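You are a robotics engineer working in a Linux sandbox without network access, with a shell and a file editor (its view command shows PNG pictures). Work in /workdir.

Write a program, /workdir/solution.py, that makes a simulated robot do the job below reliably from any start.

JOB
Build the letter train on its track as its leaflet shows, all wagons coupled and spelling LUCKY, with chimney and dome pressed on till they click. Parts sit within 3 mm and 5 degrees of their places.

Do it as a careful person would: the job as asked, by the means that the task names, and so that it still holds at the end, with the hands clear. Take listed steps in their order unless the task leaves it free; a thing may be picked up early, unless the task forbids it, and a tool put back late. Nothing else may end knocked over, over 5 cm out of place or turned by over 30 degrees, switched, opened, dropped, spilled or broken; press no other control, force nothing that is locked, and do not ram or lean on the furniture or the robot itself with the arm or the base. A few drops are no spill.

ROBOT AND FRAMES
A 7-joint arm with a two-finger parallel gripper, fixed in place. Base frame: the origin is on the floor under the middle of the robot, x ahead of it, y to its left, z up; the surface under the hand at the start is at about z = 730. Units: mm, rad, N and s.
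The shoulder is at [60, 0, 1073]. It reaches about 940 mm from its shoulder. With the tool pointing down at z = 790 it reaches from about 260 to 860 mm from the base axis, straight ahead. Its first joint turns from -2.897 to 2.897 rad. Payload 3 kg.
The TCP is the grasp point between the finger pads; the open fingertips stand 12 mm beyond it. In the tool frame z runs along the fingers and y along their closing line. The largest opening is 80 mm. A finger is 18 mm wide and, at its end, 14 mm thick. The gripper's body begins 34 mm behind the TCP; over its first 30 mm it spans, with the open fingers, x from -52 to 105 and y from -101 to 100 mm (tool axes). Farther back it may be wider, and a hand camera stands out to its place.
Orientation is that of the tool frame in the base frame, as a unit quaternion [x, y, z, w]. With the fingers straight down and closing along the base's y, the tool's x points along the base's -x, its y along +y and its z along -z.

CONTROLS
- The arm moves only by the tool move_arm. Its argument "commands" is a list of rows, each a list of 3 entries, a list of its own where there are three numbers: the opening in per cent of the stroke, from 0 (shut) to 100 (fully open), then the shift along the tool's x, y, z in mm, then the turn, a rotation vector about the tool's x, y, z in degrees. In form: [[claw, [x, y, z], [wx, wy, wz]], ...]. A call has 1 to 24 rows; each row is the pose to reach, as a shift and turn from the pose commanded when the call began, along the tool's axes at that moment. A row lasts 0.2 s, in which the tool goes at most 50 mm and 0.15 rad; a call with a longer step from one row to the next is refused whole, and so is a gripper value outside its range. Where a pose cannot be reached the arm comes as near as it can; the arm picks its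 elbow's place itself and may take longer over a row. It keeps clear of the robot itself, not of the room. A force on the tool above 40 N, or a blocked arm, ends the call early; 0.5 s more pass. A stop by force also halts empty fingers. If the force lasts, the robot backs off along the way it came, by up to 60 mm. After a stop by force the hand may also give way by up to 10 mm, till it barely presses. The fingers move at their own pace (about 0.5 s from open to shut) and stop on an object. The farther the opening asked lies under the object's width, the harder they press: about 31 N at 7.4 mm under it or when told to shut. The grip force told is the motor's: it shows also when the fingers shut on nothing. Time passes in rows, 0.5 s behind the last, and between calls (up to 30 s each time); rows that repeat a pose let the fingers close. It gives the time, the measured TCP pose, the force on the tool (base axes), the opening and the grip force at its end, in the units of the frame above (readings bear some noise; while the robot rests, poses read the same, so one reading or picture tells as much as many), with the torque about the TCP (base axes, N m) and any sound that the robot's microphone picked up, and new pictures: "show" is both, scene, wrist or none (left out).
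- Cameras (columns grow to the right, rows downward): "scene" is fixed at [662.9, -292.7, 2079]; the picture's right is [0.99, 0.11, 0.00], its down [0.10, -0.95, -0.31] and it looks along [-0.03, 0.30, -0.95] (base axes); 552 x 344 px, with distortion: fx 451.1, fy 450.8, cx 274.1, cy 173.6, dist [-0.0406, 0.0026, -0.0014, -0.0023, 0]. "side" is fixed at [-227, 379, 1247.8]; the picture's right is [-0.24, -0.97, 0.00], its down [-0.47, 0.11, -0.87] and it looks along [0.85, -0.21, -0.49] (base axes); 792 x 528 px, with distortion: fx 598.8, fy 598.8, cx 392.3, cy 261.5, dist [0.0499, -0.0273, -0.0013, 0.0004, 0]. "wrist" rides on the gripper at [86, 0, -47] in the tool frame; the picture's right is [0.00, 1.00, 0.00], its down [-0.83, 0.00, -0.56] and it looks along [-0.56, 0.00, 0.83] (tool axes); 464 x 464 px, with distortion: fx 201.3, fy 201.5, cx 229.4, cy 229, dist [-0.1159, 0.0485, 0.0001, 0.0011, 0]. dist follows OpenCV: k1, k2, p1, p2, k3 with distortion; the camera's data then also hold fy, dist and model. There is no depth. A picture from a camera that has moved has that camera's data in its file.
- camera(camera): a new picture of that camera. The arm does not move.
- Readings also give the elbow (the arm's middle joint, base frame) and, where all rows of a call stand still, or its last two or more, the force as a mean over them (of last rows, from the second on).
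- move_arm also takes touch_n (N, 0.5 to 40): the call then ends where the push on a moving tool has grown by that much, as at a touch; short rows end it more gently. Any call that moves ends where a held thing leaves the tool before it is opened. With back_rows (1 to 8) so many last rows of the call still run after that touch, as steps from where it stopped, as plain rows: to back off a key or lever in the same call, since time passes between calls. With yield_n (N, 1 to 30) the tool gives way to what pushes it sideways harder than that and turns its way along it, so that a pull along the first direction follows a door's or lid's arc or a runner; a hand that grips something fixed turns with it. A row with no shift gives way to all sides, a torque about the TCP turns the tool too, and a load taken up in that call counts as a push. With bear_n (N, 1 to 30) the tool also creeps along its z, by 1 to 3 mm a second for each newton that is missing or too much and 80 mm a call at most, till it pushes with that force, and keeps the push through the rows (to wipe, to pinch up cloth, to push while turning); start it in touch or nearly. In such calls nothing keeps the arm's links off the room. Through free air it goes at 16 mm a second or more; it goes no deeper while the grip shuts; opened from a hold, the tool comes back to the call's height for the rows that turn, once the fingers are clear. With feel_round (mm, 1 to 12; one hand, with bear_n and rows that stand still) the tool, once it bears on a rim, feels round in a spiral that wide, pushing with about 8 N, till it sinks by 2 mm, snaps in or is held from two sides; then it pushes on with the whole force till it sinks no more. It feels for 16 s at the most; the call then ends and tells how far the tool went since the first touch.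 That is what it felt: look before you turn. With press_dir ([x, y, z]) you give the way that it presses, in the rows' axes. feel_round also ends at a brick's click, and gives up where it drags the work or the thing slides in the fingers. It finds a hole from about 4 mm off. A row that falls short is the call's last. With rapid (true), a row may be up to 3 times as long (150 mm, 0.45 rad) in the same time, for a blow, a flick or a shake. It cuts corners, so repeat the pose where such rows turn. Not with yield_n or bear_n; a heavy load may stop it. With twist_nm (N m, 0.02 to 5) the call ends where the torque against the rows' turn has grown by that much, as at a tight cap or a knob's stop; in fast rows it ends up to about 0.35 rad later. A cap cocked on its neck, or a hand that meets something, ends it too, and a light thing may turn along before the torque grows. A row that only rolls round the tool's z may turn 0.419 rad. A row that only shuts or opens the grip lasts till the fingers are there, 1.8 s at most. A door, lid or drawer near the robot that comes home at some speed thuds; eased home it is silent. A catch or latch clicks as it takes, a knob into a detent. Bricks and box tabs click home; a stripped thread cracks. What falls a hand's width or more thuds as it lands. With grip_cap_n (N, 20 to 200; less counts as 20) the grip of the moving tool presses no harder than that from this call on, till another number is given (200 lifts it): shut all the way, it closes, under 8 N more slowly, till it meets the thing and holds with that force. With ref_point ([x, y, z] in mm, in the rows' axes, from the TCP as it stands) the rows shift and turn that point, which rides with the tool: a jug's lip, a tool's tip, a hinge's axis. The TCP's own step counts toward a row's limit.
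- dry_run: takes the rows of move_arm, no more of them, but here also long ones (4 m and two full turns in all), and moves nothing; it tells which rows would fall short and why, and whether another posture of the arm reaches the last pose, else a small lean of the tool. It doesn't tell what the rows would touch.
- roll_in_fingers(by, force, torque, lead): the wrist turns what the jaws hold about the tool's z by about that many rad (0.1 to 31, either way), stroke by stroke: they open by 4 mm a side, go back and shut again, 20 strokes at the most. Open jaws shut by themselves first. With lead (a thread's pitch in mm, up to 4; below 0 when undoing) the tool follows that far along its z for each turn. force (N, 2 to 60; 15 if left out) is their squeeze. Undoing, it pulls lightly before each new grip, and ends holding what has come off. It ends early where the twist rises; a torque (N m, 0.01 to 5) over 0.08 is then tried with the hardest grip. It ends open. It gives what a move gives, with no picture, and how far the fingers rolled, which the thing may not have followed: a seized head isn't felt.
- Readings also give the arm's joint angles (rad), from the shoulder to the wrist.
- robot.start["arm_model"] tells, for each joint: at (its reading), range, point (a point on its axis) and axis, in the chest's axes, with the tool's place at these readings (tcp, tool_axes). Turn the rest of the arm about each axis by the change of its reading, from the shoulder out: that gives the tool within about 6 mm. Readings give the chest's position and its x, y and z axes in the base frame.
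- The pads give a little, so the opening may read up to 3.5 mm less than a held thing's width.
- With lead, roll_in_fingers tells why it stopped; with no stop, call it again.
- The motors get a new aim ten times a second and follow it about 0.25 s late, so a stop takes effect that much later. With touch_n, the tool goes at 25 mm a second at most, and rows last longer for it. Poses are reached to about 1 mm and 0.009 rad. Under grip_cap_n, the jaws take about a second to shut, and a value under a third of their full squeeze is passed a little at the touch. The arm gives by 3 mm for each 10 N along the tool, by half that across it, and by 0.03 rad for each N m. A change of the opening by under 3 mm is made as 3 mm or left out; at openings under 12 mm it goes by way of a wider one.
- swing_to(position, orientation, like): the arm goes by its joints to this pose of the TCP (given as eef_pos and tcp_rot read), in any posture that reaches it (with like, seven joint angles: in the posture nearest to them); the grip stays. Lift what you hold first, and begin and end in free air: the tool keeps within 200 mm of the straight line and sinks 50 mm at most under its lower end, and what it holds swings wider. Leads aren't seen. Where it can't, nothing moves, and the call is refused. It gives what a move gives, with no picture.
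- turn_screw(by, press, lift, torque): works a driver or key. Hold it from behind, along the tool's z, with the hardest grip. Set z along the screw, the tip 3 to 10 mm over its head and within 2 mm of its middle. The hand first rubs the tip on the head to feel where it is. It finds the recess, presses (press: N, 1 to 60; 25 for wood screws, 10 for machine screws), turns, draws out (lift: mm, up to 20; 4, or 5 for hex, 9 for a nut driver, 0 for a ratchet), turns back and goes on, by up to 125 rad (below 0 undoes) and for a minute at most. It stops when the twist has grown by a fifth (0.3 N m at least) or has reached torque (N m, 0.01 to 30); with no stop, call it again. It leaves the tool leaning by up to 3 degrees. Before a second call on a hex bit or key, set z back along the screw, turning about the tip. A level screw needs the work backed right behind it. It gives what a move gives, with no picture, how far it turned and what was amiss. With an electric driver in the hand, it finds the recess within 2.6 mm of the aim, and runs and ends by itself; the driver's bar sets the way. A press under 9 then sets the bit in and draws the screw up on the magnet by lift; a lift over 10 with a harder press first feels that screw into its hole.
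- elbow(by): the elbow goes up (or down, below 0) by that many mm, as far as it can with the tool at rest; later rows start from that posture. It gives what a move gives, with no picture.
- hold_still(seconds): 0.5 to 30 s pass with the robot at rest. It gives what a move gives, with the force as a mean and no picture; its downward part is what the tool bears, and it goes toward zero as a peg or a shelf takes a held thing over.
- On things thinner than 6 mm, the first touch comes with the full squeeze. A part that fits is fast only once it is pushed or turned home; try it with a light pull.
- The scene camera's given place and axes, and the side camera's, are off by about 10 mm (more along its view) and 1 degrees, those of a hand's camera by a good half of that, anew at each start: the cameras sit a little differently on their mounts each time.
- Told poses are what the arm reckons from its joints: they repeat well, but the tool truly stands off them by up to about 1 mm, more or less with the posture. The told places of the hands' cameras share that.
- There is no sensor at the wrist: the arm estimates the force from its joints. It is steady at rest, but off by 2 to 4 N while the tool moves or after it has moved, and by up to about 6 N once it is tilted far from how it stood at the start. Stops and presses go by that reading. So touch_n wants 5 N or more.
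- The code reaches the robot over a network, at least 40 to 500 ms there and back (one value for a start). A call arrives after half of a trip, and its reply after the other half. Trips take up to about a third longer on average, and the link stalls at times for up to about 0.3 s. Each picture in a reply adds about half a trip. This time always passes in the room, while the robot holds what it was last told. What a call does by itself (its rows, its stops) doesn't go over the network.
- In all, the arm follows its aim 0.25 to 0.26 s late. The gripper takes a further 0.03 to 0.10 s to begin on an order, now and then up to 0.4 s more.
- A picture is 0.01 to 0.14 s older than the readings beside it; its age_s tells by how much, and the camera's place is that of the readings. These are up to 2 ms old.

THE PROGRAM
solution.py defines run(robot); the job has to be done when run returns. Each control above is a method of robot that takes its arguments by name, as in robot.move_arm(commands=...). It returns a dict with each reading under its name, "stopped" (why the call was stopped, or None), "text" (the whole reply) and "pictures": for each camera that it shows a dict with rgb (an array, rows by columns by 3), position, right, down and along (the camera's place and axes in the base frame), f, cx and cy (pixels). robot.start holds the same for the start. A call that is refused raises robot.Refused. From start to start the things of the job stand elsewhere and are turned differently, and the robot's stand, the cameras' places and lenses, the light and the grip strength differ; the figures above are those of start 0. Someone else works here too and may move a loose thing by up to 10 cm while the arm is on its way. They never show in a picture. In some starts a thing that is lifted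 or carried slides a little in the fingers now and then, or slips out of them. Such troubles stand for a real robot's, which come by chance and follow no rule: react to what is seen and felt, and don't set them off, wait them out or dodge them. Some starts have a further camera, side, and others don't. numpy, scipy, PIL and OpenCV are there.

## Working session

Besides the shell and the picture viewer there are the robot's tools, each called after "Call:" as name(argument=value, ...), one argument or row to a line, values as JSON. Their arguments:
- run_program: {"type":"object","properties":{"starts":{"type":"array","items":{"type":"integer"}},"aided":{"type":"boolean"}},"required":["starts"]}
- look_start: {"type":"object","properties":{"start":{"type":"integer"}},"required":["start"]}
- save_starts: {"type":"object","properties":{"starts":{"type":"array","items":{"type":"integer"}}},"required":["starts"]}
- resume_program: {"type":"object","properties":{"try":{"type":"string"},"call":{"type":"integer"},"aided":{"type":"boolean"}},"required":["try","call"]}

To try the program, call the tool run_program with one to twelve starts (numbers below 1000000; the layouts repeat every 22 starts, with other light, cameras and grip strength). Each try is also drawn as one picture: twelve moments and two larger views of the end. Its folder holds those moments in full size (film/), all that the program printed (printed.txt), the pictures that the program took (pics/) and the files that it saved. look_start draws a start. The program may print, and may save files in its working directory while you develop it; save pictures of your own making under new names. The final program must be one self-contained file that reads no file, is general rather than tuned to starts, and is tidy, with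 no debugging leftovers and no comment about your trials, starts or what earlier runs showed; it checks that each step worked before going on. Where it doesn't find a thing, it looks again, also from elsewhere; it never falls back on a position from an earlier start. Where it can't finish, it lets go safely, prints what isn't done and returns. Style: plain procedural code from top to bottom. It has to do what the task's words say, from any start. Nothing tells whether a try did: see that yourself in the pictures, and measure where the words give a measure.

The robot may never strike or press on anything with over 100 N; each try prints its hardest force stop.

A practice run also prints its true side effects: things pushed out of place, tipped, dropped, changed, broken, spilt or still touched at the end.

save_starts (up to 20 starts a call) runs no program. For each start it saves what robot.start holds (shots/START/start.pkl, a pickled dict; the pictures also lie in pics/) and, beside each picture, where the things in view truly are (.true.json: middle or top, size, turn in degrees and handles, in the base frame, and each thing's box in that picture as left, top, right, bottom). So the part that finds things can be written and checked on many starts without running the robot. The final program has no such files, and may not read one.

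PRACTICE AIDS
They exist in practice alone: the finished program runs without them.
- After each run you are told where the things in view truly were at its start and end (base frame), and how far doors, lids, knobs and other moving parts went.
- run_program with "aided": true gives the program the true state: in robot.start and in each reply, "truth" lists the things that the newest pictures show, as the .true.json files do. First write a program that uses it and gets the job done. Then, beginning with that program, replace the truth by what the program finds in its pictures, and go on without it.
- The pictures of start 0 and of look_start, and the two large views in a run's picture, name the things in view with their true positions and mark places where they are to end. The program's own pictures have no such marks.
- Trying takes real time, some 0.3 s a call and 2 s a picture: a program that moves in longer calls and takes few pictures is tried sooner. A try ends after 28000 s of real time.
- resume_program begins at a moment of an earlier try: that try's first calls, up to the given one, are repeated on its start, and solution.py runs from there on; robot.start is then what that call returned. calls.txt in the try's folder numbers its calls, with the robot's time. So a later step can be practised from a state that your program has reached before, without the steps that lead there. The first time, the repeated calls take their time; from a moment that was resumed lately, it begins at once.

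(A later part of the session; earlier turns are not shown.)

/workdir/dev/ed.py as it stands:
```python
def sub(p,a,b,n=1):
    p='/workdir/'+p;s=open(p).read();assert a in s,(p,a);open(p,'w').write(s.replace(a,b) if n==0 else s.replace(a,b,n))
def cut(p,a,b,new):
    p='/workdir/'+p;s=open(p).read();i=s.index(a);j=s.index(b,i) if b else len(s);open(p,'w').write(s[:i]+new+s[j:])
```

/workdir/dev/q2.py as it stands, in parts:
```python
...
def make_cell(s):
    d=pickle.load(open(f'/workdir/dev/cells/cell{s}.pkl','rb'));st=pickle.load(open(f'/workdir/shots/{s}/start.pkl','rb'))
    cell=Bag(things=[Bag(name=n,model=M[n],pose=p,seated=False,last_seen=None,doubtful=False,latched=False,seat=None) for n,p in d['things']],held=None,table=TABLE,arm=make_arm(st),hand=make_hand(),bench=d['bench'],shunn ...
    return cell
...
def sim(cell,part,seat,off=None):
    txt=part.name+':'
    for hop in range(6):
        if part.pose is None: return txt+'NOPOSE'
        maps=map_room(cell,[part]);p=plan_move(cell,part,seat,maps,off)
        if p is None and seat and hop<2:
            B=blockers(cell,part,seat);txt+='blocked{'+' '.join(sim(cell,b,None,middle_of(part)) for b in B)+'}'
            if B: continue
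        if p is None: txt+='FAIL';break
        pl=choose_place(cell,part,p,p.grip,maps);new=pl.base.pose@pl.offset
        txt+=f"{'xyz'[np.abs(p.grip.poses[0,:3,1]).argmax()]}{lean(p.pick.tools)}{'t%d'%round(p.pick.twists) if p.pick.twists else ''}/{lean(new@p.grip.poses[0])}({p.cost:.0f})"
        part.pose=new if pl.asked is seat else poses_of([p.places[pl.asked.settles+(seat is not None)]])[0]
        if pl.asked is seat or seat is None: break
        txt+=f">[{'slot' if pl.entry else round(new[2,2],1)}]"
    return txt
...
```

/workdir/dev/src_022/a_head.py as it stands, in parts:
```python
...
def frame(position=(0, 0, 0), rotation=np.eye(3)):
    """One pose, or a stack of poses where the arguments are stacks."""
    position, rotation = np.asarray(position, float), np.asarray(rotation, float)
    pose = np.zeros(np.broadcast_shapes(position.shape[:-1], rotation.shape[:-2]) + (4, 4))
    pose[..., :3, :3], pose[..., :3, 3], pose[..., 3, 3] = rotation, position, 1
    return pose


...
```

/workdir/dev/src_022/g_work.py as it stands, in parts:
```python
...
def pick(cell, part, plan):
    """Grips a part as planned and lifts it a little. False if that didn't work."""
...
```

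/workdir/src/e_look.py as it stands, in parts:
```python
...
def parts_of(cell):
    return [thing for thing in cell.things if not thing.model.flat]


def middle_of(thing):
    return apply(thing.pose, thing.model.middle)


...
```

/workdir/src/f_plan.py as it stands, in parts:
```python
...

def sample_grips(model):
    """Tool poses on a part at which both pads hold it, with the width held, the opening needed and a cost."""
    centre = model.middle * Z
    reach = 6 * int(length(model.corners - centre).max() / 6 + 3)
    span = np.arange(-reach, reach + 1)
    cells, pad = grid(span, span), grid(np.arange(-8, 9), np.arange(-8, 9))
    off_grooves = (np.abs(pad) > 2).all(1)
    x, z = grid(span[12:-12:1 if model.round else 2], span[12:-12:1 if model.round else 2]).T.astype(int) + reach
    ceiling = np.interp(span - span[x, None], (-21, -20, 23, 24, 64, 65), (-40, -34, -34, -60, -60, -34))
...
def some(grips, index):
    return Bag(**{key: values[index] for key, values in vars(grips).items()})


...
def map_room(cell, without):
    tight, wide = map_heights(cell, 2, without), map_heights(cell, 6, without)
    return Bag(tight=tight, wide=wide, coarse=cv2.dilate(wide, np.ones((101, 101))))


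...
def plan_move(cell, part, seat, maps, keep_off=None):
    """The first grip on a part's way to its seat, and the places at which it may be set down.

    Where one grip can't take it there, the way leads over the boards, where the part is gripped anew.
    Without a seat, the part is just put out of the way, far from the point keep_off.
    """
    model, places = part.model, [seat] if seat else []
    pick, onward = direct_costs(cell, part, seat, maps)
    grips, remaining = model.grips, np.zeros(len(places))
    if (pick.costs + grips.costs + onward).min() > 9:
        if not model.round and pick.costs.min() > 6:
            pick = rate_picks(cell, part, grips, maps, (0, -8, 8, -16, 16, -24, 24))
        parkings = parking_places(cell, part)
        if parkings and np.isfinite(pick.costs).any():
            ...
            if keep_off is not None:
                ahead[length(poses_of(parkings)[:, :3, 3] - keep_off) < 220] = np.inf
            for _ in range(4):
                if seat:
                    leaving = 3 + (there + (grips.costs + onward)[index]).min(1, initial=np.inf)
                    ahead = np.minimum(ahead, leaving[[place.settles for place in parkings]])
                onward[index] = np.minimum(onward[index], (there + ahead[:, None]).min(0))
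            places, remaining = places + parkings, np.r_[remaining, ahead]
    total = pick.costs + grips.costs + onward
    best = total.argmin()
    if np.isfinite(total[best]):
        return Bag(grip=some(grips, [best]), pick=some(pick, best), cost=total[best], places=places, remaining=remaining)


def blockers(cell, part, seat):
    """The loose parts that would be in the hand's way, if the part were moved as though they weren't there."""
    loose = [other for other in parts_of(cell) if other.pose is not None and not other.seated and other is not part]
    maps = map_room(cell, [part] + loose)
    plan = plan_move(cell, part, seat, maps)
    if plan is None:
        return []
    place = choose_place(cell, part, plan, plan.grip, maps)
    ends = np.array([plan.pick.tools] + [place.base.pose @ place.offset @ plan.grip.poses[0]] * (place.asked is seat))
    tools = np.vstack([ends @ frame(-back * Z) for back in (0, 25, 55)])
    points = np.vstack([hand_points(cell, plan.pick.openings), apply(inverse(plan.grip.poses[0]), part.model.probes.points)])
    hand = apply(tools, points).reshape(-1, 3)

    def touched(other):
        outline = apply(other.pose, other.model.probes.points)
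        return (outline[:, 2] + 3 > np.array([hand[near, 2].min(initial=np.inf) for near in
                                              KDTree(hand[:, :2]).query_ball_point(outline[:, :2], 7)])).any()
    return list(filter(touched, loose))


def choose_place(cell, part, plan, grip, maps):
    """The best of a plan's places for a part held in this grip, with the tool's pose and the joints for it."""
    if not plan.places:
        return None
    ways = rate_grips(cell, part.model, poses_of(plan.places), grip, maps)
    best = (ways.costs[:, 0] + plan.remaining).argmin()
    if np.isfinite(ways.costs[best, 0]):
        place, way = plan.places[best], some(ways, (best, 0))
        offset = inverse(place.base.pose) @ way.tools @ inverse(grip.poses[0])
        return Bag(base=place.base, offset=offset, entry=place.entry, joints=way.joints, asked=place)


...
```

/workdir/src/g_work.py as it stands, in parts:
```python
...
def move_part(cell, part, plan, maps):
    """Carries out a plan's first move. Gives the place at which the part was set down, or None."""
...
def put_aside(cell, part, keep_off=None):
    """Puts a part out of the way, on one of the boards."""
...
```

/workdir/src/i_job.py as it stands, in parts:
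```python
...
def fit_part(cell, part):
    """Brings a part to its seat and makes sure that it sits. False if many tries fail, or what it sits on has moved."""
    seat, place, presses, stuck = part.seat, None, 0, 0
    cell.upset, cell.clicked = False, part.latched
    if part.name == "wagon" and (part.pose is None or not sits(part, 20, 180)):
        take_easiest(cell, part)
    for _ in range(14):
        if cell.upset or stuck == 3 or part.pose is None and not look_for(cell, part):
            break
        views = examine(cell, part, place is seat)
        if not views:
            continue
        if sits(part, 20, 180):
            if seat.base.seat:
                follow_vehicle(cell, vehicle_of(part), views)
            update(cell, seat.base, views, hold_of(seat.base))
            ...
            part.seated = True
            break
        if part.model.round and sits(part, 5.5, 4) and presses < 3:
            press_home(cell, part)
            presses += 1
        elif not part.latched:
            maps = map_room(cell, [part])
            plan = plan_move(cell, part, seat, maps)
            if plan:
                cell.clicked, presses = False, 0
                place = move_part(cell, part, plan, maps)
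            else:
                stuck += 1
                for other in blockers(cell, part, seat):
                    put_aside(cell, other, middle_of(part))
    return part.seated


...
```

```bash
cd /workdir && cat > /tmp/e.py <<'E'
import sys;sys.path.insert(0,'/workdir/dev')
from ed import *
sub('src/f_plan.py','''    Where one grip can't take it there, the way leads over the boards, where the part is gripped anew.
''','''    Where one grip can't take it there, the way leads over the boards, where the part is gripped anew.
    If there is no such way either, the plan is a blind one: to take the part into the open, however it then lies.
''')
sub('src/f_plan.py','''    total = pick.costs + grips.costs + onward
    best = total.argmin()
    if np.isfinite(total[best]):
        return Bag(grip=some(grips, [best]), pick=some(pick, best), cost=total[best], places=places, remaining=remaining)
''','''    total = pick.costs + grips.costs + np.minimum(onward, BLIND)
    best = total.argmin()
    if np.isfinite(total[best]):
        return Bag(grip=some(grips, [best]), pick=some(pick, best), cost=total[best], places=places, remaining=remaining)
''')
sub('src/f_plan.py','''def sample_grips''','''BLIND = 60


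def sample_grips''')
cut('src/f_plan.py','def blockers','    points = np.vstack','''def blockers(cell, part, plan):
    """The loose parts that are in the hand's way, if a much better plan than this one could be made without them."""
    loose = [other for other in parts_of(cell) if other.pose is not None and not other.seated and other is not part]
    maps, limit = map_room(cell, [part] + loose), plan.cost - 10 if plan else np.inf
    plan = plan_move(cell, part, part.seat, maps)
    if plan is None or plan.cost > limit:
        return []
    place, ends = choose_place(cell, part, plan, plan.grip, maps), [plan.pick.tools]
    if place and place.asked is part.seat:
        ends.append(place.base.pose @ place.offset @ plan.grip.poses[0])
    tools = np.vstack([np.array(ends) @ frame(-back * Z) for back in (0, 25, 55)])
''')
sub('src/f_plan.py','''    best = (ways.costs[:, 0] + plan.remaining).argmin()
    if np.isfinite(ways.costs[best, 0]):''','''    best = (ways.costs[:, 0] + np.minimum(plan.remaining, BLIND)).argmin()
    if np.isfinite(ways.costs[best, 0]):''')
sub('src/i_job.py','''            if plan:
                cell.clicked, presses = False, 0
                place = move_part(cell, part, plan, maps)
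            else:
                stuck += 1
                for other in blockers(cell, part, seat):
                    put_aside(cell, other, middle_of(part))
''','''            others = blockers(cell, part, plan) if plan is None or plan.cost > 22 else []
            for other in others:
                put_aside(cell, other, middle_of(part))
            if plan and not others:
                cell.clicked, presses = False, 0
                place = move_part(cell, part, plan, maps)
            else:
                stuck += 1
''')
sub('src/i_job.py','stuck == 3','stuck == 4')
sub('dev/q2.py','''        if p is None and seat and hop<2:
            B=blockers(cell,part,seat);txt''','''        if (p is None or p.cost>22) and seat and hop<3:
            B=blockers(cell,part,p);txt''')
sub('dev/q2.py','''maps);new=pl.base.pose@pl.offset
''','''maps)
        if pl is None: txt+=f'BLIND t{p.pick.twists} {p.grip.poses[0,:3,3].round()} {p.cost:.0f}';break
        new=pl.base.pose@pl.offset
''')
E
python /tmp/e.py && cd dev && (python q2.py 11 wagon U & python q2.py 18 dome; wait); cat x1.py
```

```text
18 20 s dome:y18/14(22)>[-0.5]y29/33(12)>[0.9]y0/0(3)
11 24 s shift[-180.    0.]
_wrap('turn_joints', None, lambda r, m, c, q: _log('turn', r, q, c.joints, c.tool[:3, 3]), 0)
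def _run(robot):
    cell = set_up(robot)
    survey(cell); _save(cell)
```

```bash
cd /workdir && wc -l src/* dev/z_dev.py && cat build.sh
```

```text
    89 src/a_head.py
   238 src/b_models.py
    38 src/c1_camera.py
   118 src/c2_colour.py
    93 src/c3_edges.py
   192 src/c4_find.py
   262 src/d_arm.py
   225 src/e_look.py
   292 src/f_plan.py
   221 src/g_work.py
   101 src/h_track.py
   192 src/i_job.py
    97 dev/z_dev.py
  2158 total
#!/bin/sh
cd /workdir; cat src/*.py > solution.py
for f in "$@"; do cat $f >> solution.py; done
python -c "compile(open('/workdir/solution.py').read(),'s','exec')"
```

```bash
cd /workdir && cat src/a_head.py src/b_models.py
```

```text
"""Builds the letter train on its track.

Every thing on the table is found by fitting a solid model to the hand camera's
pictures. Each part is then gripped, seated and checked, in the leaflet's order.
Lengths are in mm, and poses are 4 x 4 matrices in the base frame.
"""
from itertools import combinations, product
from types import SimpleNamespace as Bag

import cv2
import numpy as np
from scipy import ndimage
from scipy.spatial import ConvexHull, KDTree
from scipy.spatial.transform import Rotation

X, Y, Z = np.eye(3)
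TABLE = 730.0
BOARD_TOP = 17.0
DECK = 21.5
PAINTS = "table board wood pale black red orange yellow green blue purple".split()
GREY, BOARD, WOOD, PALE, BLACK, RED, ORANGE, YELLOW, GREEN, BLUE, PURPLE, UNKNOWN = range(12)


# ---------------------------------------------------------------- frames

def unit(v):
    v = np.asarray(v, float)
    return v / np.maximum(np.linalg.norm(v, axis=-1, keepdims=True), 1e-12)


def length(v):
    return np.linalg.norm(v, axis=-1)


def frame(position=(0, 0, 0), rotation=np.eye(3)):
    """One pose, or a stack of poses where the arguments are stacks."""
    position, rotation = np.asarray(position, float), np.asarray(rotation, float)
    pose = np.zeros(np.broadcast_shapes(position.shape[:-1], rotation.shape[:-2]) + (4, 4))
    pose[..., :3, :3], pose[..., :3, 3], pose[..., 3, 3] = rotation, position, 1
    return pose


def rotation_of(vector):
    vector = np.array(vector, float)
    return Rotation.from_rotvec(vector.reshape(-1, 3)).as_matrix().reshape(vector.shape + (3,))


def vector_of(rotation):
    vectors = Rotation.from_matrix(np.array(rotation).reshape(-1, 3, 3)).as_rotvec()
    return vectors.reshape(rotation.shape[:-1])


def turn(axis, degrees):
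    return rotation_of(np.radians(degrees)[..., None] * unit(axis))


def twist(step):
    return frame(step[..., :3], rotation_of(step[..., 3:]))


def untwist(pose):
    return np.concatenate([pose[..., :3, 3], vector_of(pose[..., :3, :3])], -1)


def inverse(pose):
    back = np.swapaxes(pose[..., :3, :3], -1, -2)
    return frame(-(back @ pose[..., :3, 3:])[..., 0], back)


def apply(pose, points):
    points = np.asarray(points, float)
    moved = np.atleast_2d(points) @ np.swapaxes(pose[..., :3, :3], -1, -2) + pose[..., None, :3, 3]
    return moved[..., 0, :] if points.ndim == 1 else moved


def shifted(pose, by):
    return frame(pose[..., :3, 3] + by, pose[..., :3, :3])


def gap(a, b):
    """Distance and angle in degrees between poses."""
    trace = (a[..., :3, :3] * b[..., :3, :3]).sum((-1, -2))
    return length(a[..., :3, 3] - b[..., :3, 3]), np.degrees(np.arccos(np.clip((trace - 1) / 2, -1, 1)))


def grid(*ranges):
    return np.stack(np.meshgrid(*ranges, indexing="ij"), -1).reshape(-1, len(ranges)).astype(float)


# ---------------------------------------------------------------- solid models

DIRECTIONS = np.array([(np.sqrt(1 - z * z) * np.cos(2.39996 * i), np.sqrt(1 - z * z) * np.sin(2.39996 * i), z)
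                       for i, z in enumerate(np.linspace(-.996, .996, 260))])


def loft(rings, paint=None):
    """The convex solid through a series of outlines."""
    rings = np.array(rings, float)
    levels, count = rings.shape[:2]
    following = np.roll(rings, -1, 1)
    walls = unit(np.cross(following[1:] - rings[:-1], rings[1:] - following[:-1]))
    caps = unit(np.cross(rings, following).sum(1)[[0, -1]])
    normals = np.vstack([caps[:1], walls.reshape(-1, 3), caps[1:]])
    anchors = np.vstack([rings[0, :1], rings[:-1].reshape(-1, 3), rings[-1, :1]])
    normals *= np.sign(((anchors - rings.mean((0, 1))) * normals).sum(1))[:, None]
    walls = normals[1:-1].reshape(levels - 1, count, 3)
    bands = np.concatenate([np.tile(normals[0], (1, count, 1)), walls, np.tile(normals[-1], (1, count, 1))])
    around = np.stack([rings, following, bands[:-1], bands[1:]], 2).reshape(-1, 4, 3)
    along = np.stack([rings[:-1], rings[1:], walls, np.roll(walls, 1, 1)], 2).reshape(-1, 4, 3)
    return Bag(corners=rings.reshape(-1, 3), planes=np.c_[normals, -(normals * anchors).sum(1)],
               edges=np.vstack([around, along]), paint=paint, flat=False)


def rect(x0, x1, y0, y1, z):
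    return [(x0, y0, z), (x1, y0, z), (x1, y1, z), (x0, y1, z)]


def box(x0, x1, y0, y1, z0, z1, paint=None):
    return loft([rect(x0, x1, y0, y1, z0), rect(x0, x1, y0, y1, z1)], paint)


def circle(centre, axis, radius, count=12):
    angle = 2 * np.pi * np.arange(count)[:, None] / count
    spokes = np.cos(angle) * np.roll(axis, 1) + np.sin(angle) * np.roll(axis, 2)
    return np.array(centre) + radius * (1 + 3.3 / count ** 2) * spokes


def lathe(centre, axis, profile, paint=None, count=20):
    return loft([circle(centre + height * axis, axis, radius, count) for height, radius in profile], paint)


def patch(outline, normal, paint):
    """A mark on a face: a window, a hub, or the mouth of a hole."""
    outline = np.array(outline, float)
    solid = loft([outline - .02 * normal, outline + .02 * normal], paint)
    normals = np.tile(normal, (len(outline), 1))
    solid.edges, solid.flat = np.stack([outline, np.roll(outline, -1, 0), normals, normals], 1), True
    return solid


def plug(x, y, depth):
    return loft([rect(1.5 - x, x - 1.5, 1.5 - y, y - 1.5, -depth), rect(-x, x, -y, y, 2.4 - depth),
                 rect(-x, x, -y, y, 0)])


def peg(x, radius, foot, top):
    return lathe((x, 0, 0), Z, [(foot, radius), (top - 1, radius), (top, radius - .8)], count=16)


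def depth_outside(model, points):
    """About how far each point lies outside the model; negative within it."""
    beyond = points @ model.planes[:, :3].T + model.planes[:, 3]
    return np.maximum.reduceat(beyond, model.starts, axis=-1).min(-1)


def cast(model, origins, rays):
    """How far along each ray the model begins (inf at a miss), and at which of its planes."""
    normals = model.planes[:, :3].astype(np.float32)
    beyond = np.atleast_2d(origins).astype(np.float32) @ normals.T + model.planes[:, 3].astype(np.float32)
    rate = np.atleast_2d(rays).astype(np.float32) @ normals.T
    rate[np.abs(rate) < 1e-6] = 1e-6
    crossing = -beyond / rate
    entries = np.where(rate < 0, crossing, -1e9)
    enter = np.maximum.reduceat(entries, model.starts, axis=1)
    leave = np.minimum.reduceat(np.where(rate > 0, crossing, 1e9), model.starts, axis=1)
    depth = np.where((enter < leave) & (leave > 0), enter, np.inf).min(1)
    return depth, (entries == depth[:, None]).argmax(1)


def sample_skin(model, spacing):
    """Evenly spread points on the model, with their normals, paints and areas."""
    found = []
    for axis in range(3):
        counts = np.ceil((model.high - model.low) / spacing).astype(int)
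        counts[axis] = 1
        cells = (model.high - model.low) / counts
        origins = model.low + (grid(*map(np.arange, counts)) + .5) * cells
        for way in (np.eye(3)[axis], -np.eye(3)[axis]):
            depth, plane = cast(model, origins - 600 * way, way)
            normals = model.planes[plane, :3]
            keep = np.isfinite(depth) & (np.abs(normals).argmax(1) == axis)
            found.append(((origins[keep] + (depth[keep, None] - 600) * way), normals[keep],
                          model.paints[plane[keep]], cells.prod() / cells[axis] / np.abs(normals[keep, axis])))
    return Bag(**dict(zip(("points", "normals", "paints", "areas"), map(np.concatenate, zip(*found)))))


def sample_edges(model, solids, spacing):
    """Points on the edges that can show in a picture, with the normals on either side."""
    edges = np.vstack([solid.edges for solid in solids])
    flat = np.concatenate([[solid.flat] * len(solid.edges) for solid in solids])
    span = length(edges[:, 1] - edges[:, 0])
    counts = np.maximum(np.round(span / spacing), 1).astype(int)
    which = np.repeat(np.arange(len(edges)), counts)
    part = np.concatenate([(np.arange(count) + .5) / count for count in counts])[:, None]
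    start, end, left, right = edges[which].transpose(1, 0, 2)
    points, tangents = start + part * (end - start), unit(end - start)
    across = np.cross(tangents, left)
    buried = sum(depth_outside(model, points + .15 * (np.cos(a) * left + np.sin(a) * across)) < 0
                 for a in (np.arange(12) + .37) * np.pi / 6)
    sharp = (left * right).sum(1) < .87
    keep = np.where(flat[which], buried < 9, np.where(sharp, (buried != 6) & (buried < 11), buried <= 6))
    return Bag(points=points[keep], tangents=tangents[keep], left=left[keep], right=right[keep],
               sharp=(sharp | flat[which])[keep], share=(span / counts)[which][keep])


def sample_aspects(model, count):
    """For each direction of DIRECTIONS: the area that the model shows, and points that fill it evenly."""
    scatter = (.5 + np.arange(3 * count)[:, None] * (.7548776662, .5698402910)) % 1
    areas, points, paints = [], [], []
    for way in DIRECTIONS:
        across = np.linalg.svd(way[None])[2][1:]
        outline = model.corners @ across.T
        low, size = outline.min(0), np.ptp(outline, axis=0)
        origins = (low + scatter * size) @ across + 600 * way
        depth, plane = cast(model, origins, -way)
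        hits = np.flatnonzero(np.isfinite(depth))
        areas.append(size.prod() * len(hits) / len(scatter))
        hits = np.resize(hits, count)
        points.append(origins[hits] - depth[hits, None] * way)
        paints.append(model.paints[plane[hits]])
    return Bag(areas=np.array(areas), points=np.array(points, np.float32), paints=np.array(paints))


def join(paint, solids):
    corners = np.vstack([solid.corners for solid in solids])
    paints = [PAINTS.index(solid.paint or paint) for solid in solids]
    low, high = corners.min(0), corners.max(0)
    return Bag(paint=PAINTS.index(paint), corners=corners, low=low, high=high, middle=(low + high) / 2,
               radius=length(corners - (low + high) / 2).max(), planes=np.vstack([solid.planes for solid in solids]),
               starts=np.cumsum([0] + [len(solid.planes) for solid in solids[:-1]]),
               paints=np.repeat(paints, [len(solid.planes) for solid in solids]),
               hulls=[solid.corners for solid, paint in zip(solids, paints) if paint >= BLACK])


def assemble(paint, solids, spacing=2.0, twins=(0,), flat=False, tenon=None, slots=()):
    """A model of several solids. twins are the turns about z that leave it the same.

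    A flat thing stays level on the table, and is known by the table around it too.
    A tenon is given by its half length, half width and depth.
    """
    solids = solids + ([plug(*tenon)] if tenon else [])
    model = join(paint, solids)
    model.tenon, model.slots, model.grips = tenon and tenon[:2], slots, None
    model.flat, model.twins, model.round = flat, frame(rotation=turn(Z, np.array(twins))), len(twins) > 2
    model.edges = sample_edges(model, solids, spacing)
    model.skin = sample_skin(model, 1.8)
    model.probes = sample_skin(model, np.sqrt(model.skin.areas.sum() / 420))
    (x0, y0, _), (x1, y1, _) = model.low - 25, model.high + 25
    model.aspects = sample_aspects(join(paint, solids + [box(x0, x1, y0, y1, -1, 0, "table")] * flat), 400 if flat else 128)
    return model


def running_gear(half, axles):
    """Body, wheels and coupling pin of a vehicle; x points to the rear, and z = 0 is under the wheels."""
    solids = [box(-half, half, -18, 18, 9, 27.7), box(half, half + 13.8, -5, 5, 9, 12.2), peg(half + 9, 2.5, 12.2, 22)]
    for x, side in grid(axles, (-1, 1)):
        solids.append(lathe((x, 0, 10.9), side * Y, [(18, 10.8), (22.1, 10.8), (22.7, 10.2)], "black"))
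        solids.append(patch(circle((x, side * 22.7, 10.9), Y, 4), side * Y, "pale"))
    return solids


def letter(paint, outlines, twins=(0,)):
    """A letter on its foot plate; it reads from -y, and z = 0 is under the plate."""
    strokes = [loft([[(x, y, z) for x, z in outline] for y in (-6.87, 6.87)]) for outline in outlines]
    return assemble(paint, [box(-23, 23, -9, 9, 0, 4.5)] + strokes, twins=twins, tenon=(12, 4, 10))


def make_models():
    def bar(x0, x1, z0, z1):
        return [(x0, z0), (x1, z0), (x1, z1), (x0, z1)]

    def mirrored(outlines):
        return outlines + [[(-x, z) for x, z in outline] for outline in outlines]

    def board(half, slots):
        mouths = [patch(rect(x - dx - .3, x + dx + .3, 50.7 - dy, 51.3 + dy, BOARD_TOP), Z, "black")
                  for x, (dx, dy) in slots]
        return assemble("board", [box(-half, half, -95, 95, 0, BOARD_TOP)] + mouths, 5, flat=True, slots=slots)

    top, any_turn = 52.6, np.arange(0, 360, 15)
    mouth = patch(circle((0, 0, 0), Z, 3.5), -Z, "black")
    arch = [(-23.9, 0)] + [(23.9 * y, 12.6 - 5.2 * y * y) for y in np.linspace(-1, 1, 11)] + [(23.9, 0)]
    crown = [(11.4 + 8 * np.sin(a), 8.5 * np.cos(a) ** .86) for a in np.radians([0, 20, 40, 60, 80])]
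    return {
        "track": assemble("wood", [
            box(-271.8, 271.8, -45, 45, 1.8, DECK), box(-248.4, -235.3, -29.6, 29.6, DECK, 44.9, "red"),
            box(257, 268.5, -29.5, 29.5, DECK, 32.7), patch(rect(-235.3, 245.8, 17, 24, DECK), Z, "wood"),
            patch(rect(-235.3, 245.8, -24, -17, DECK), Z, "wood")], 4, flat=True),
        "engine board": board(160, [(-92, (15, 6)), (10, (7, 10)), (99, (7, 10))]),
        "letter board": board(190, [(x, (12, 4)) for x in range(-140, 141, 70)]),
        "leaflet": assemble("pale", [loft([[(x, 0, 0), (x, 141, 263), (x, 143, 262), (x, 2.5, 0)] for x in (-212, 212)]),
                                     box(-212, 212, 2, 140, 0, 2)], 6, flat=True),
        "chassis": assemble("red", running_gear(50.9, (-33, 0, 33)) + [
            patch(rect(-35.3, -4.7, -6.3, 6.3, 27.7), Z, "red"),
            patch(rect(23.7, 38.3, -10.3, 10.3, 27.7), Z, "red")]),
        "wagon": assemble("blue", running_gear(28, (-15, 15)) + [
            lathe((-37, 0, 0), Z, [(14, 7.25), (19, 7.25)]), box(-32, -28, -4.1, 4.1, 14, 19),
            patch(circle((-37, 0, 19), Z, 3.2), Z, "blue"), patch(rect(-12.3, 12.3, -4.3, 4.3, 27.7), Z, "blue")]),
        "boiler": assemble("green", [
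            lathe((0, 0, 19.9), X, [(-30, 17), (30, 17)], count=32), box(-27.75, 27.75, -10.65, 10.65, 0, 10),
            box(-27.75, 27.75, -8, 8, 28, 37.5), peg(-18.2, 3.2, 37.5, 46), peg(10.7, 3.2, 37.5, 46),
            lathe((0, 0, 19.9), X, [(-30, 14.5), (-31, 14.5), (-32.6, 8.3)], "pale", 24)], tenon=(15, 6, 10)),
        "cab": assemble("red", [
            box(-17.85, 17.85, -18.85, 18.85, 0, 51.7), patch(rect(-7.3, 7.3, -10.3, 10.3, 51.7), Z, "red")] + [
            patch([(x, side * 18.85, z) for x, z in bar(-11.2, 11.2, 25.5, 44.3)], side * Y, "pale")
            for side in (-1, 1)], twins=(0, 180), tenon=(7, 10, 10)),
        "roof": assemble("black", [loft([[(x, y, z) for y, z in arch] for x in (-20.9, 20.9)])],
                         twins=(0, 180), tenon=(7, 10, 8)),
        "chimney": assemble("black", [
            lathe((0, 0, 0), Z, [(0, 7.35), (19, 7.35)], count=24),
            lathe((0, 0, 0), Z, [(19, 7.35), (26.7, 10.3), (29, 10.3)], count=24), mouth], 1.5, any_turn),
        "dome": assemble("yellow", [lathe((0, 0, 0), Z, [(0, 8.5)] + crown, count=24), mouth], 1.5, any_turn),
        "L": letter("red", [bar(-16.7, -5.1, 4.5, top), bar(-5.1, 18.9, 4.5, 15.3)]),
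        "U": letter("orange", [[(-12, 4.5), (12, 4.5), (6, 15.6), (-6, 15.6)]] + mirrored([
            [(9.1, 18.7), (19.9, 12.7), (19.9, top), (9.1, top)],
            [(6, 15.6), (12, 4.5), (19.9, 12.7), (9.1, 18.7)]]), (0, 180)),
        "C": letter("yellow", [
            [(-11, 4.5), (19, 4.5), (19, 15.3), (-5, 15.3)], [(-11, 4.5), (-5, 15.3), (-8, 18.3), (-19, 12.5)],
            [(-19, 12.5), (-8, 18.3), (-8, 38.9), (-19, 44.6)], [(-19, 44.6), (-8, 38.9), (-5, 41.9), (-11, top)],
            [(-5, 41.9), (19, 41.9), (19, top), (-11, top)]]),
        "K": letter("green", [bar(-18.7, -8.1, 4.5, top), [(-10, 15.4), (19.7, top), (5.9, top), (-10, 31.5)],
                              [(7.7, 4.5), (22.7, 4.5), (-10, 37.8), (-10, 24.8)]]),
        "Y": letter("purple", [bar(-5.8, 5.8, 4.5, 24.8)] + mirrored([
            [(5.8, 24.8), (21.8, top), (9, top), (0, 35.2), (0, 24.8)]]), (0, 180)),
    }
```

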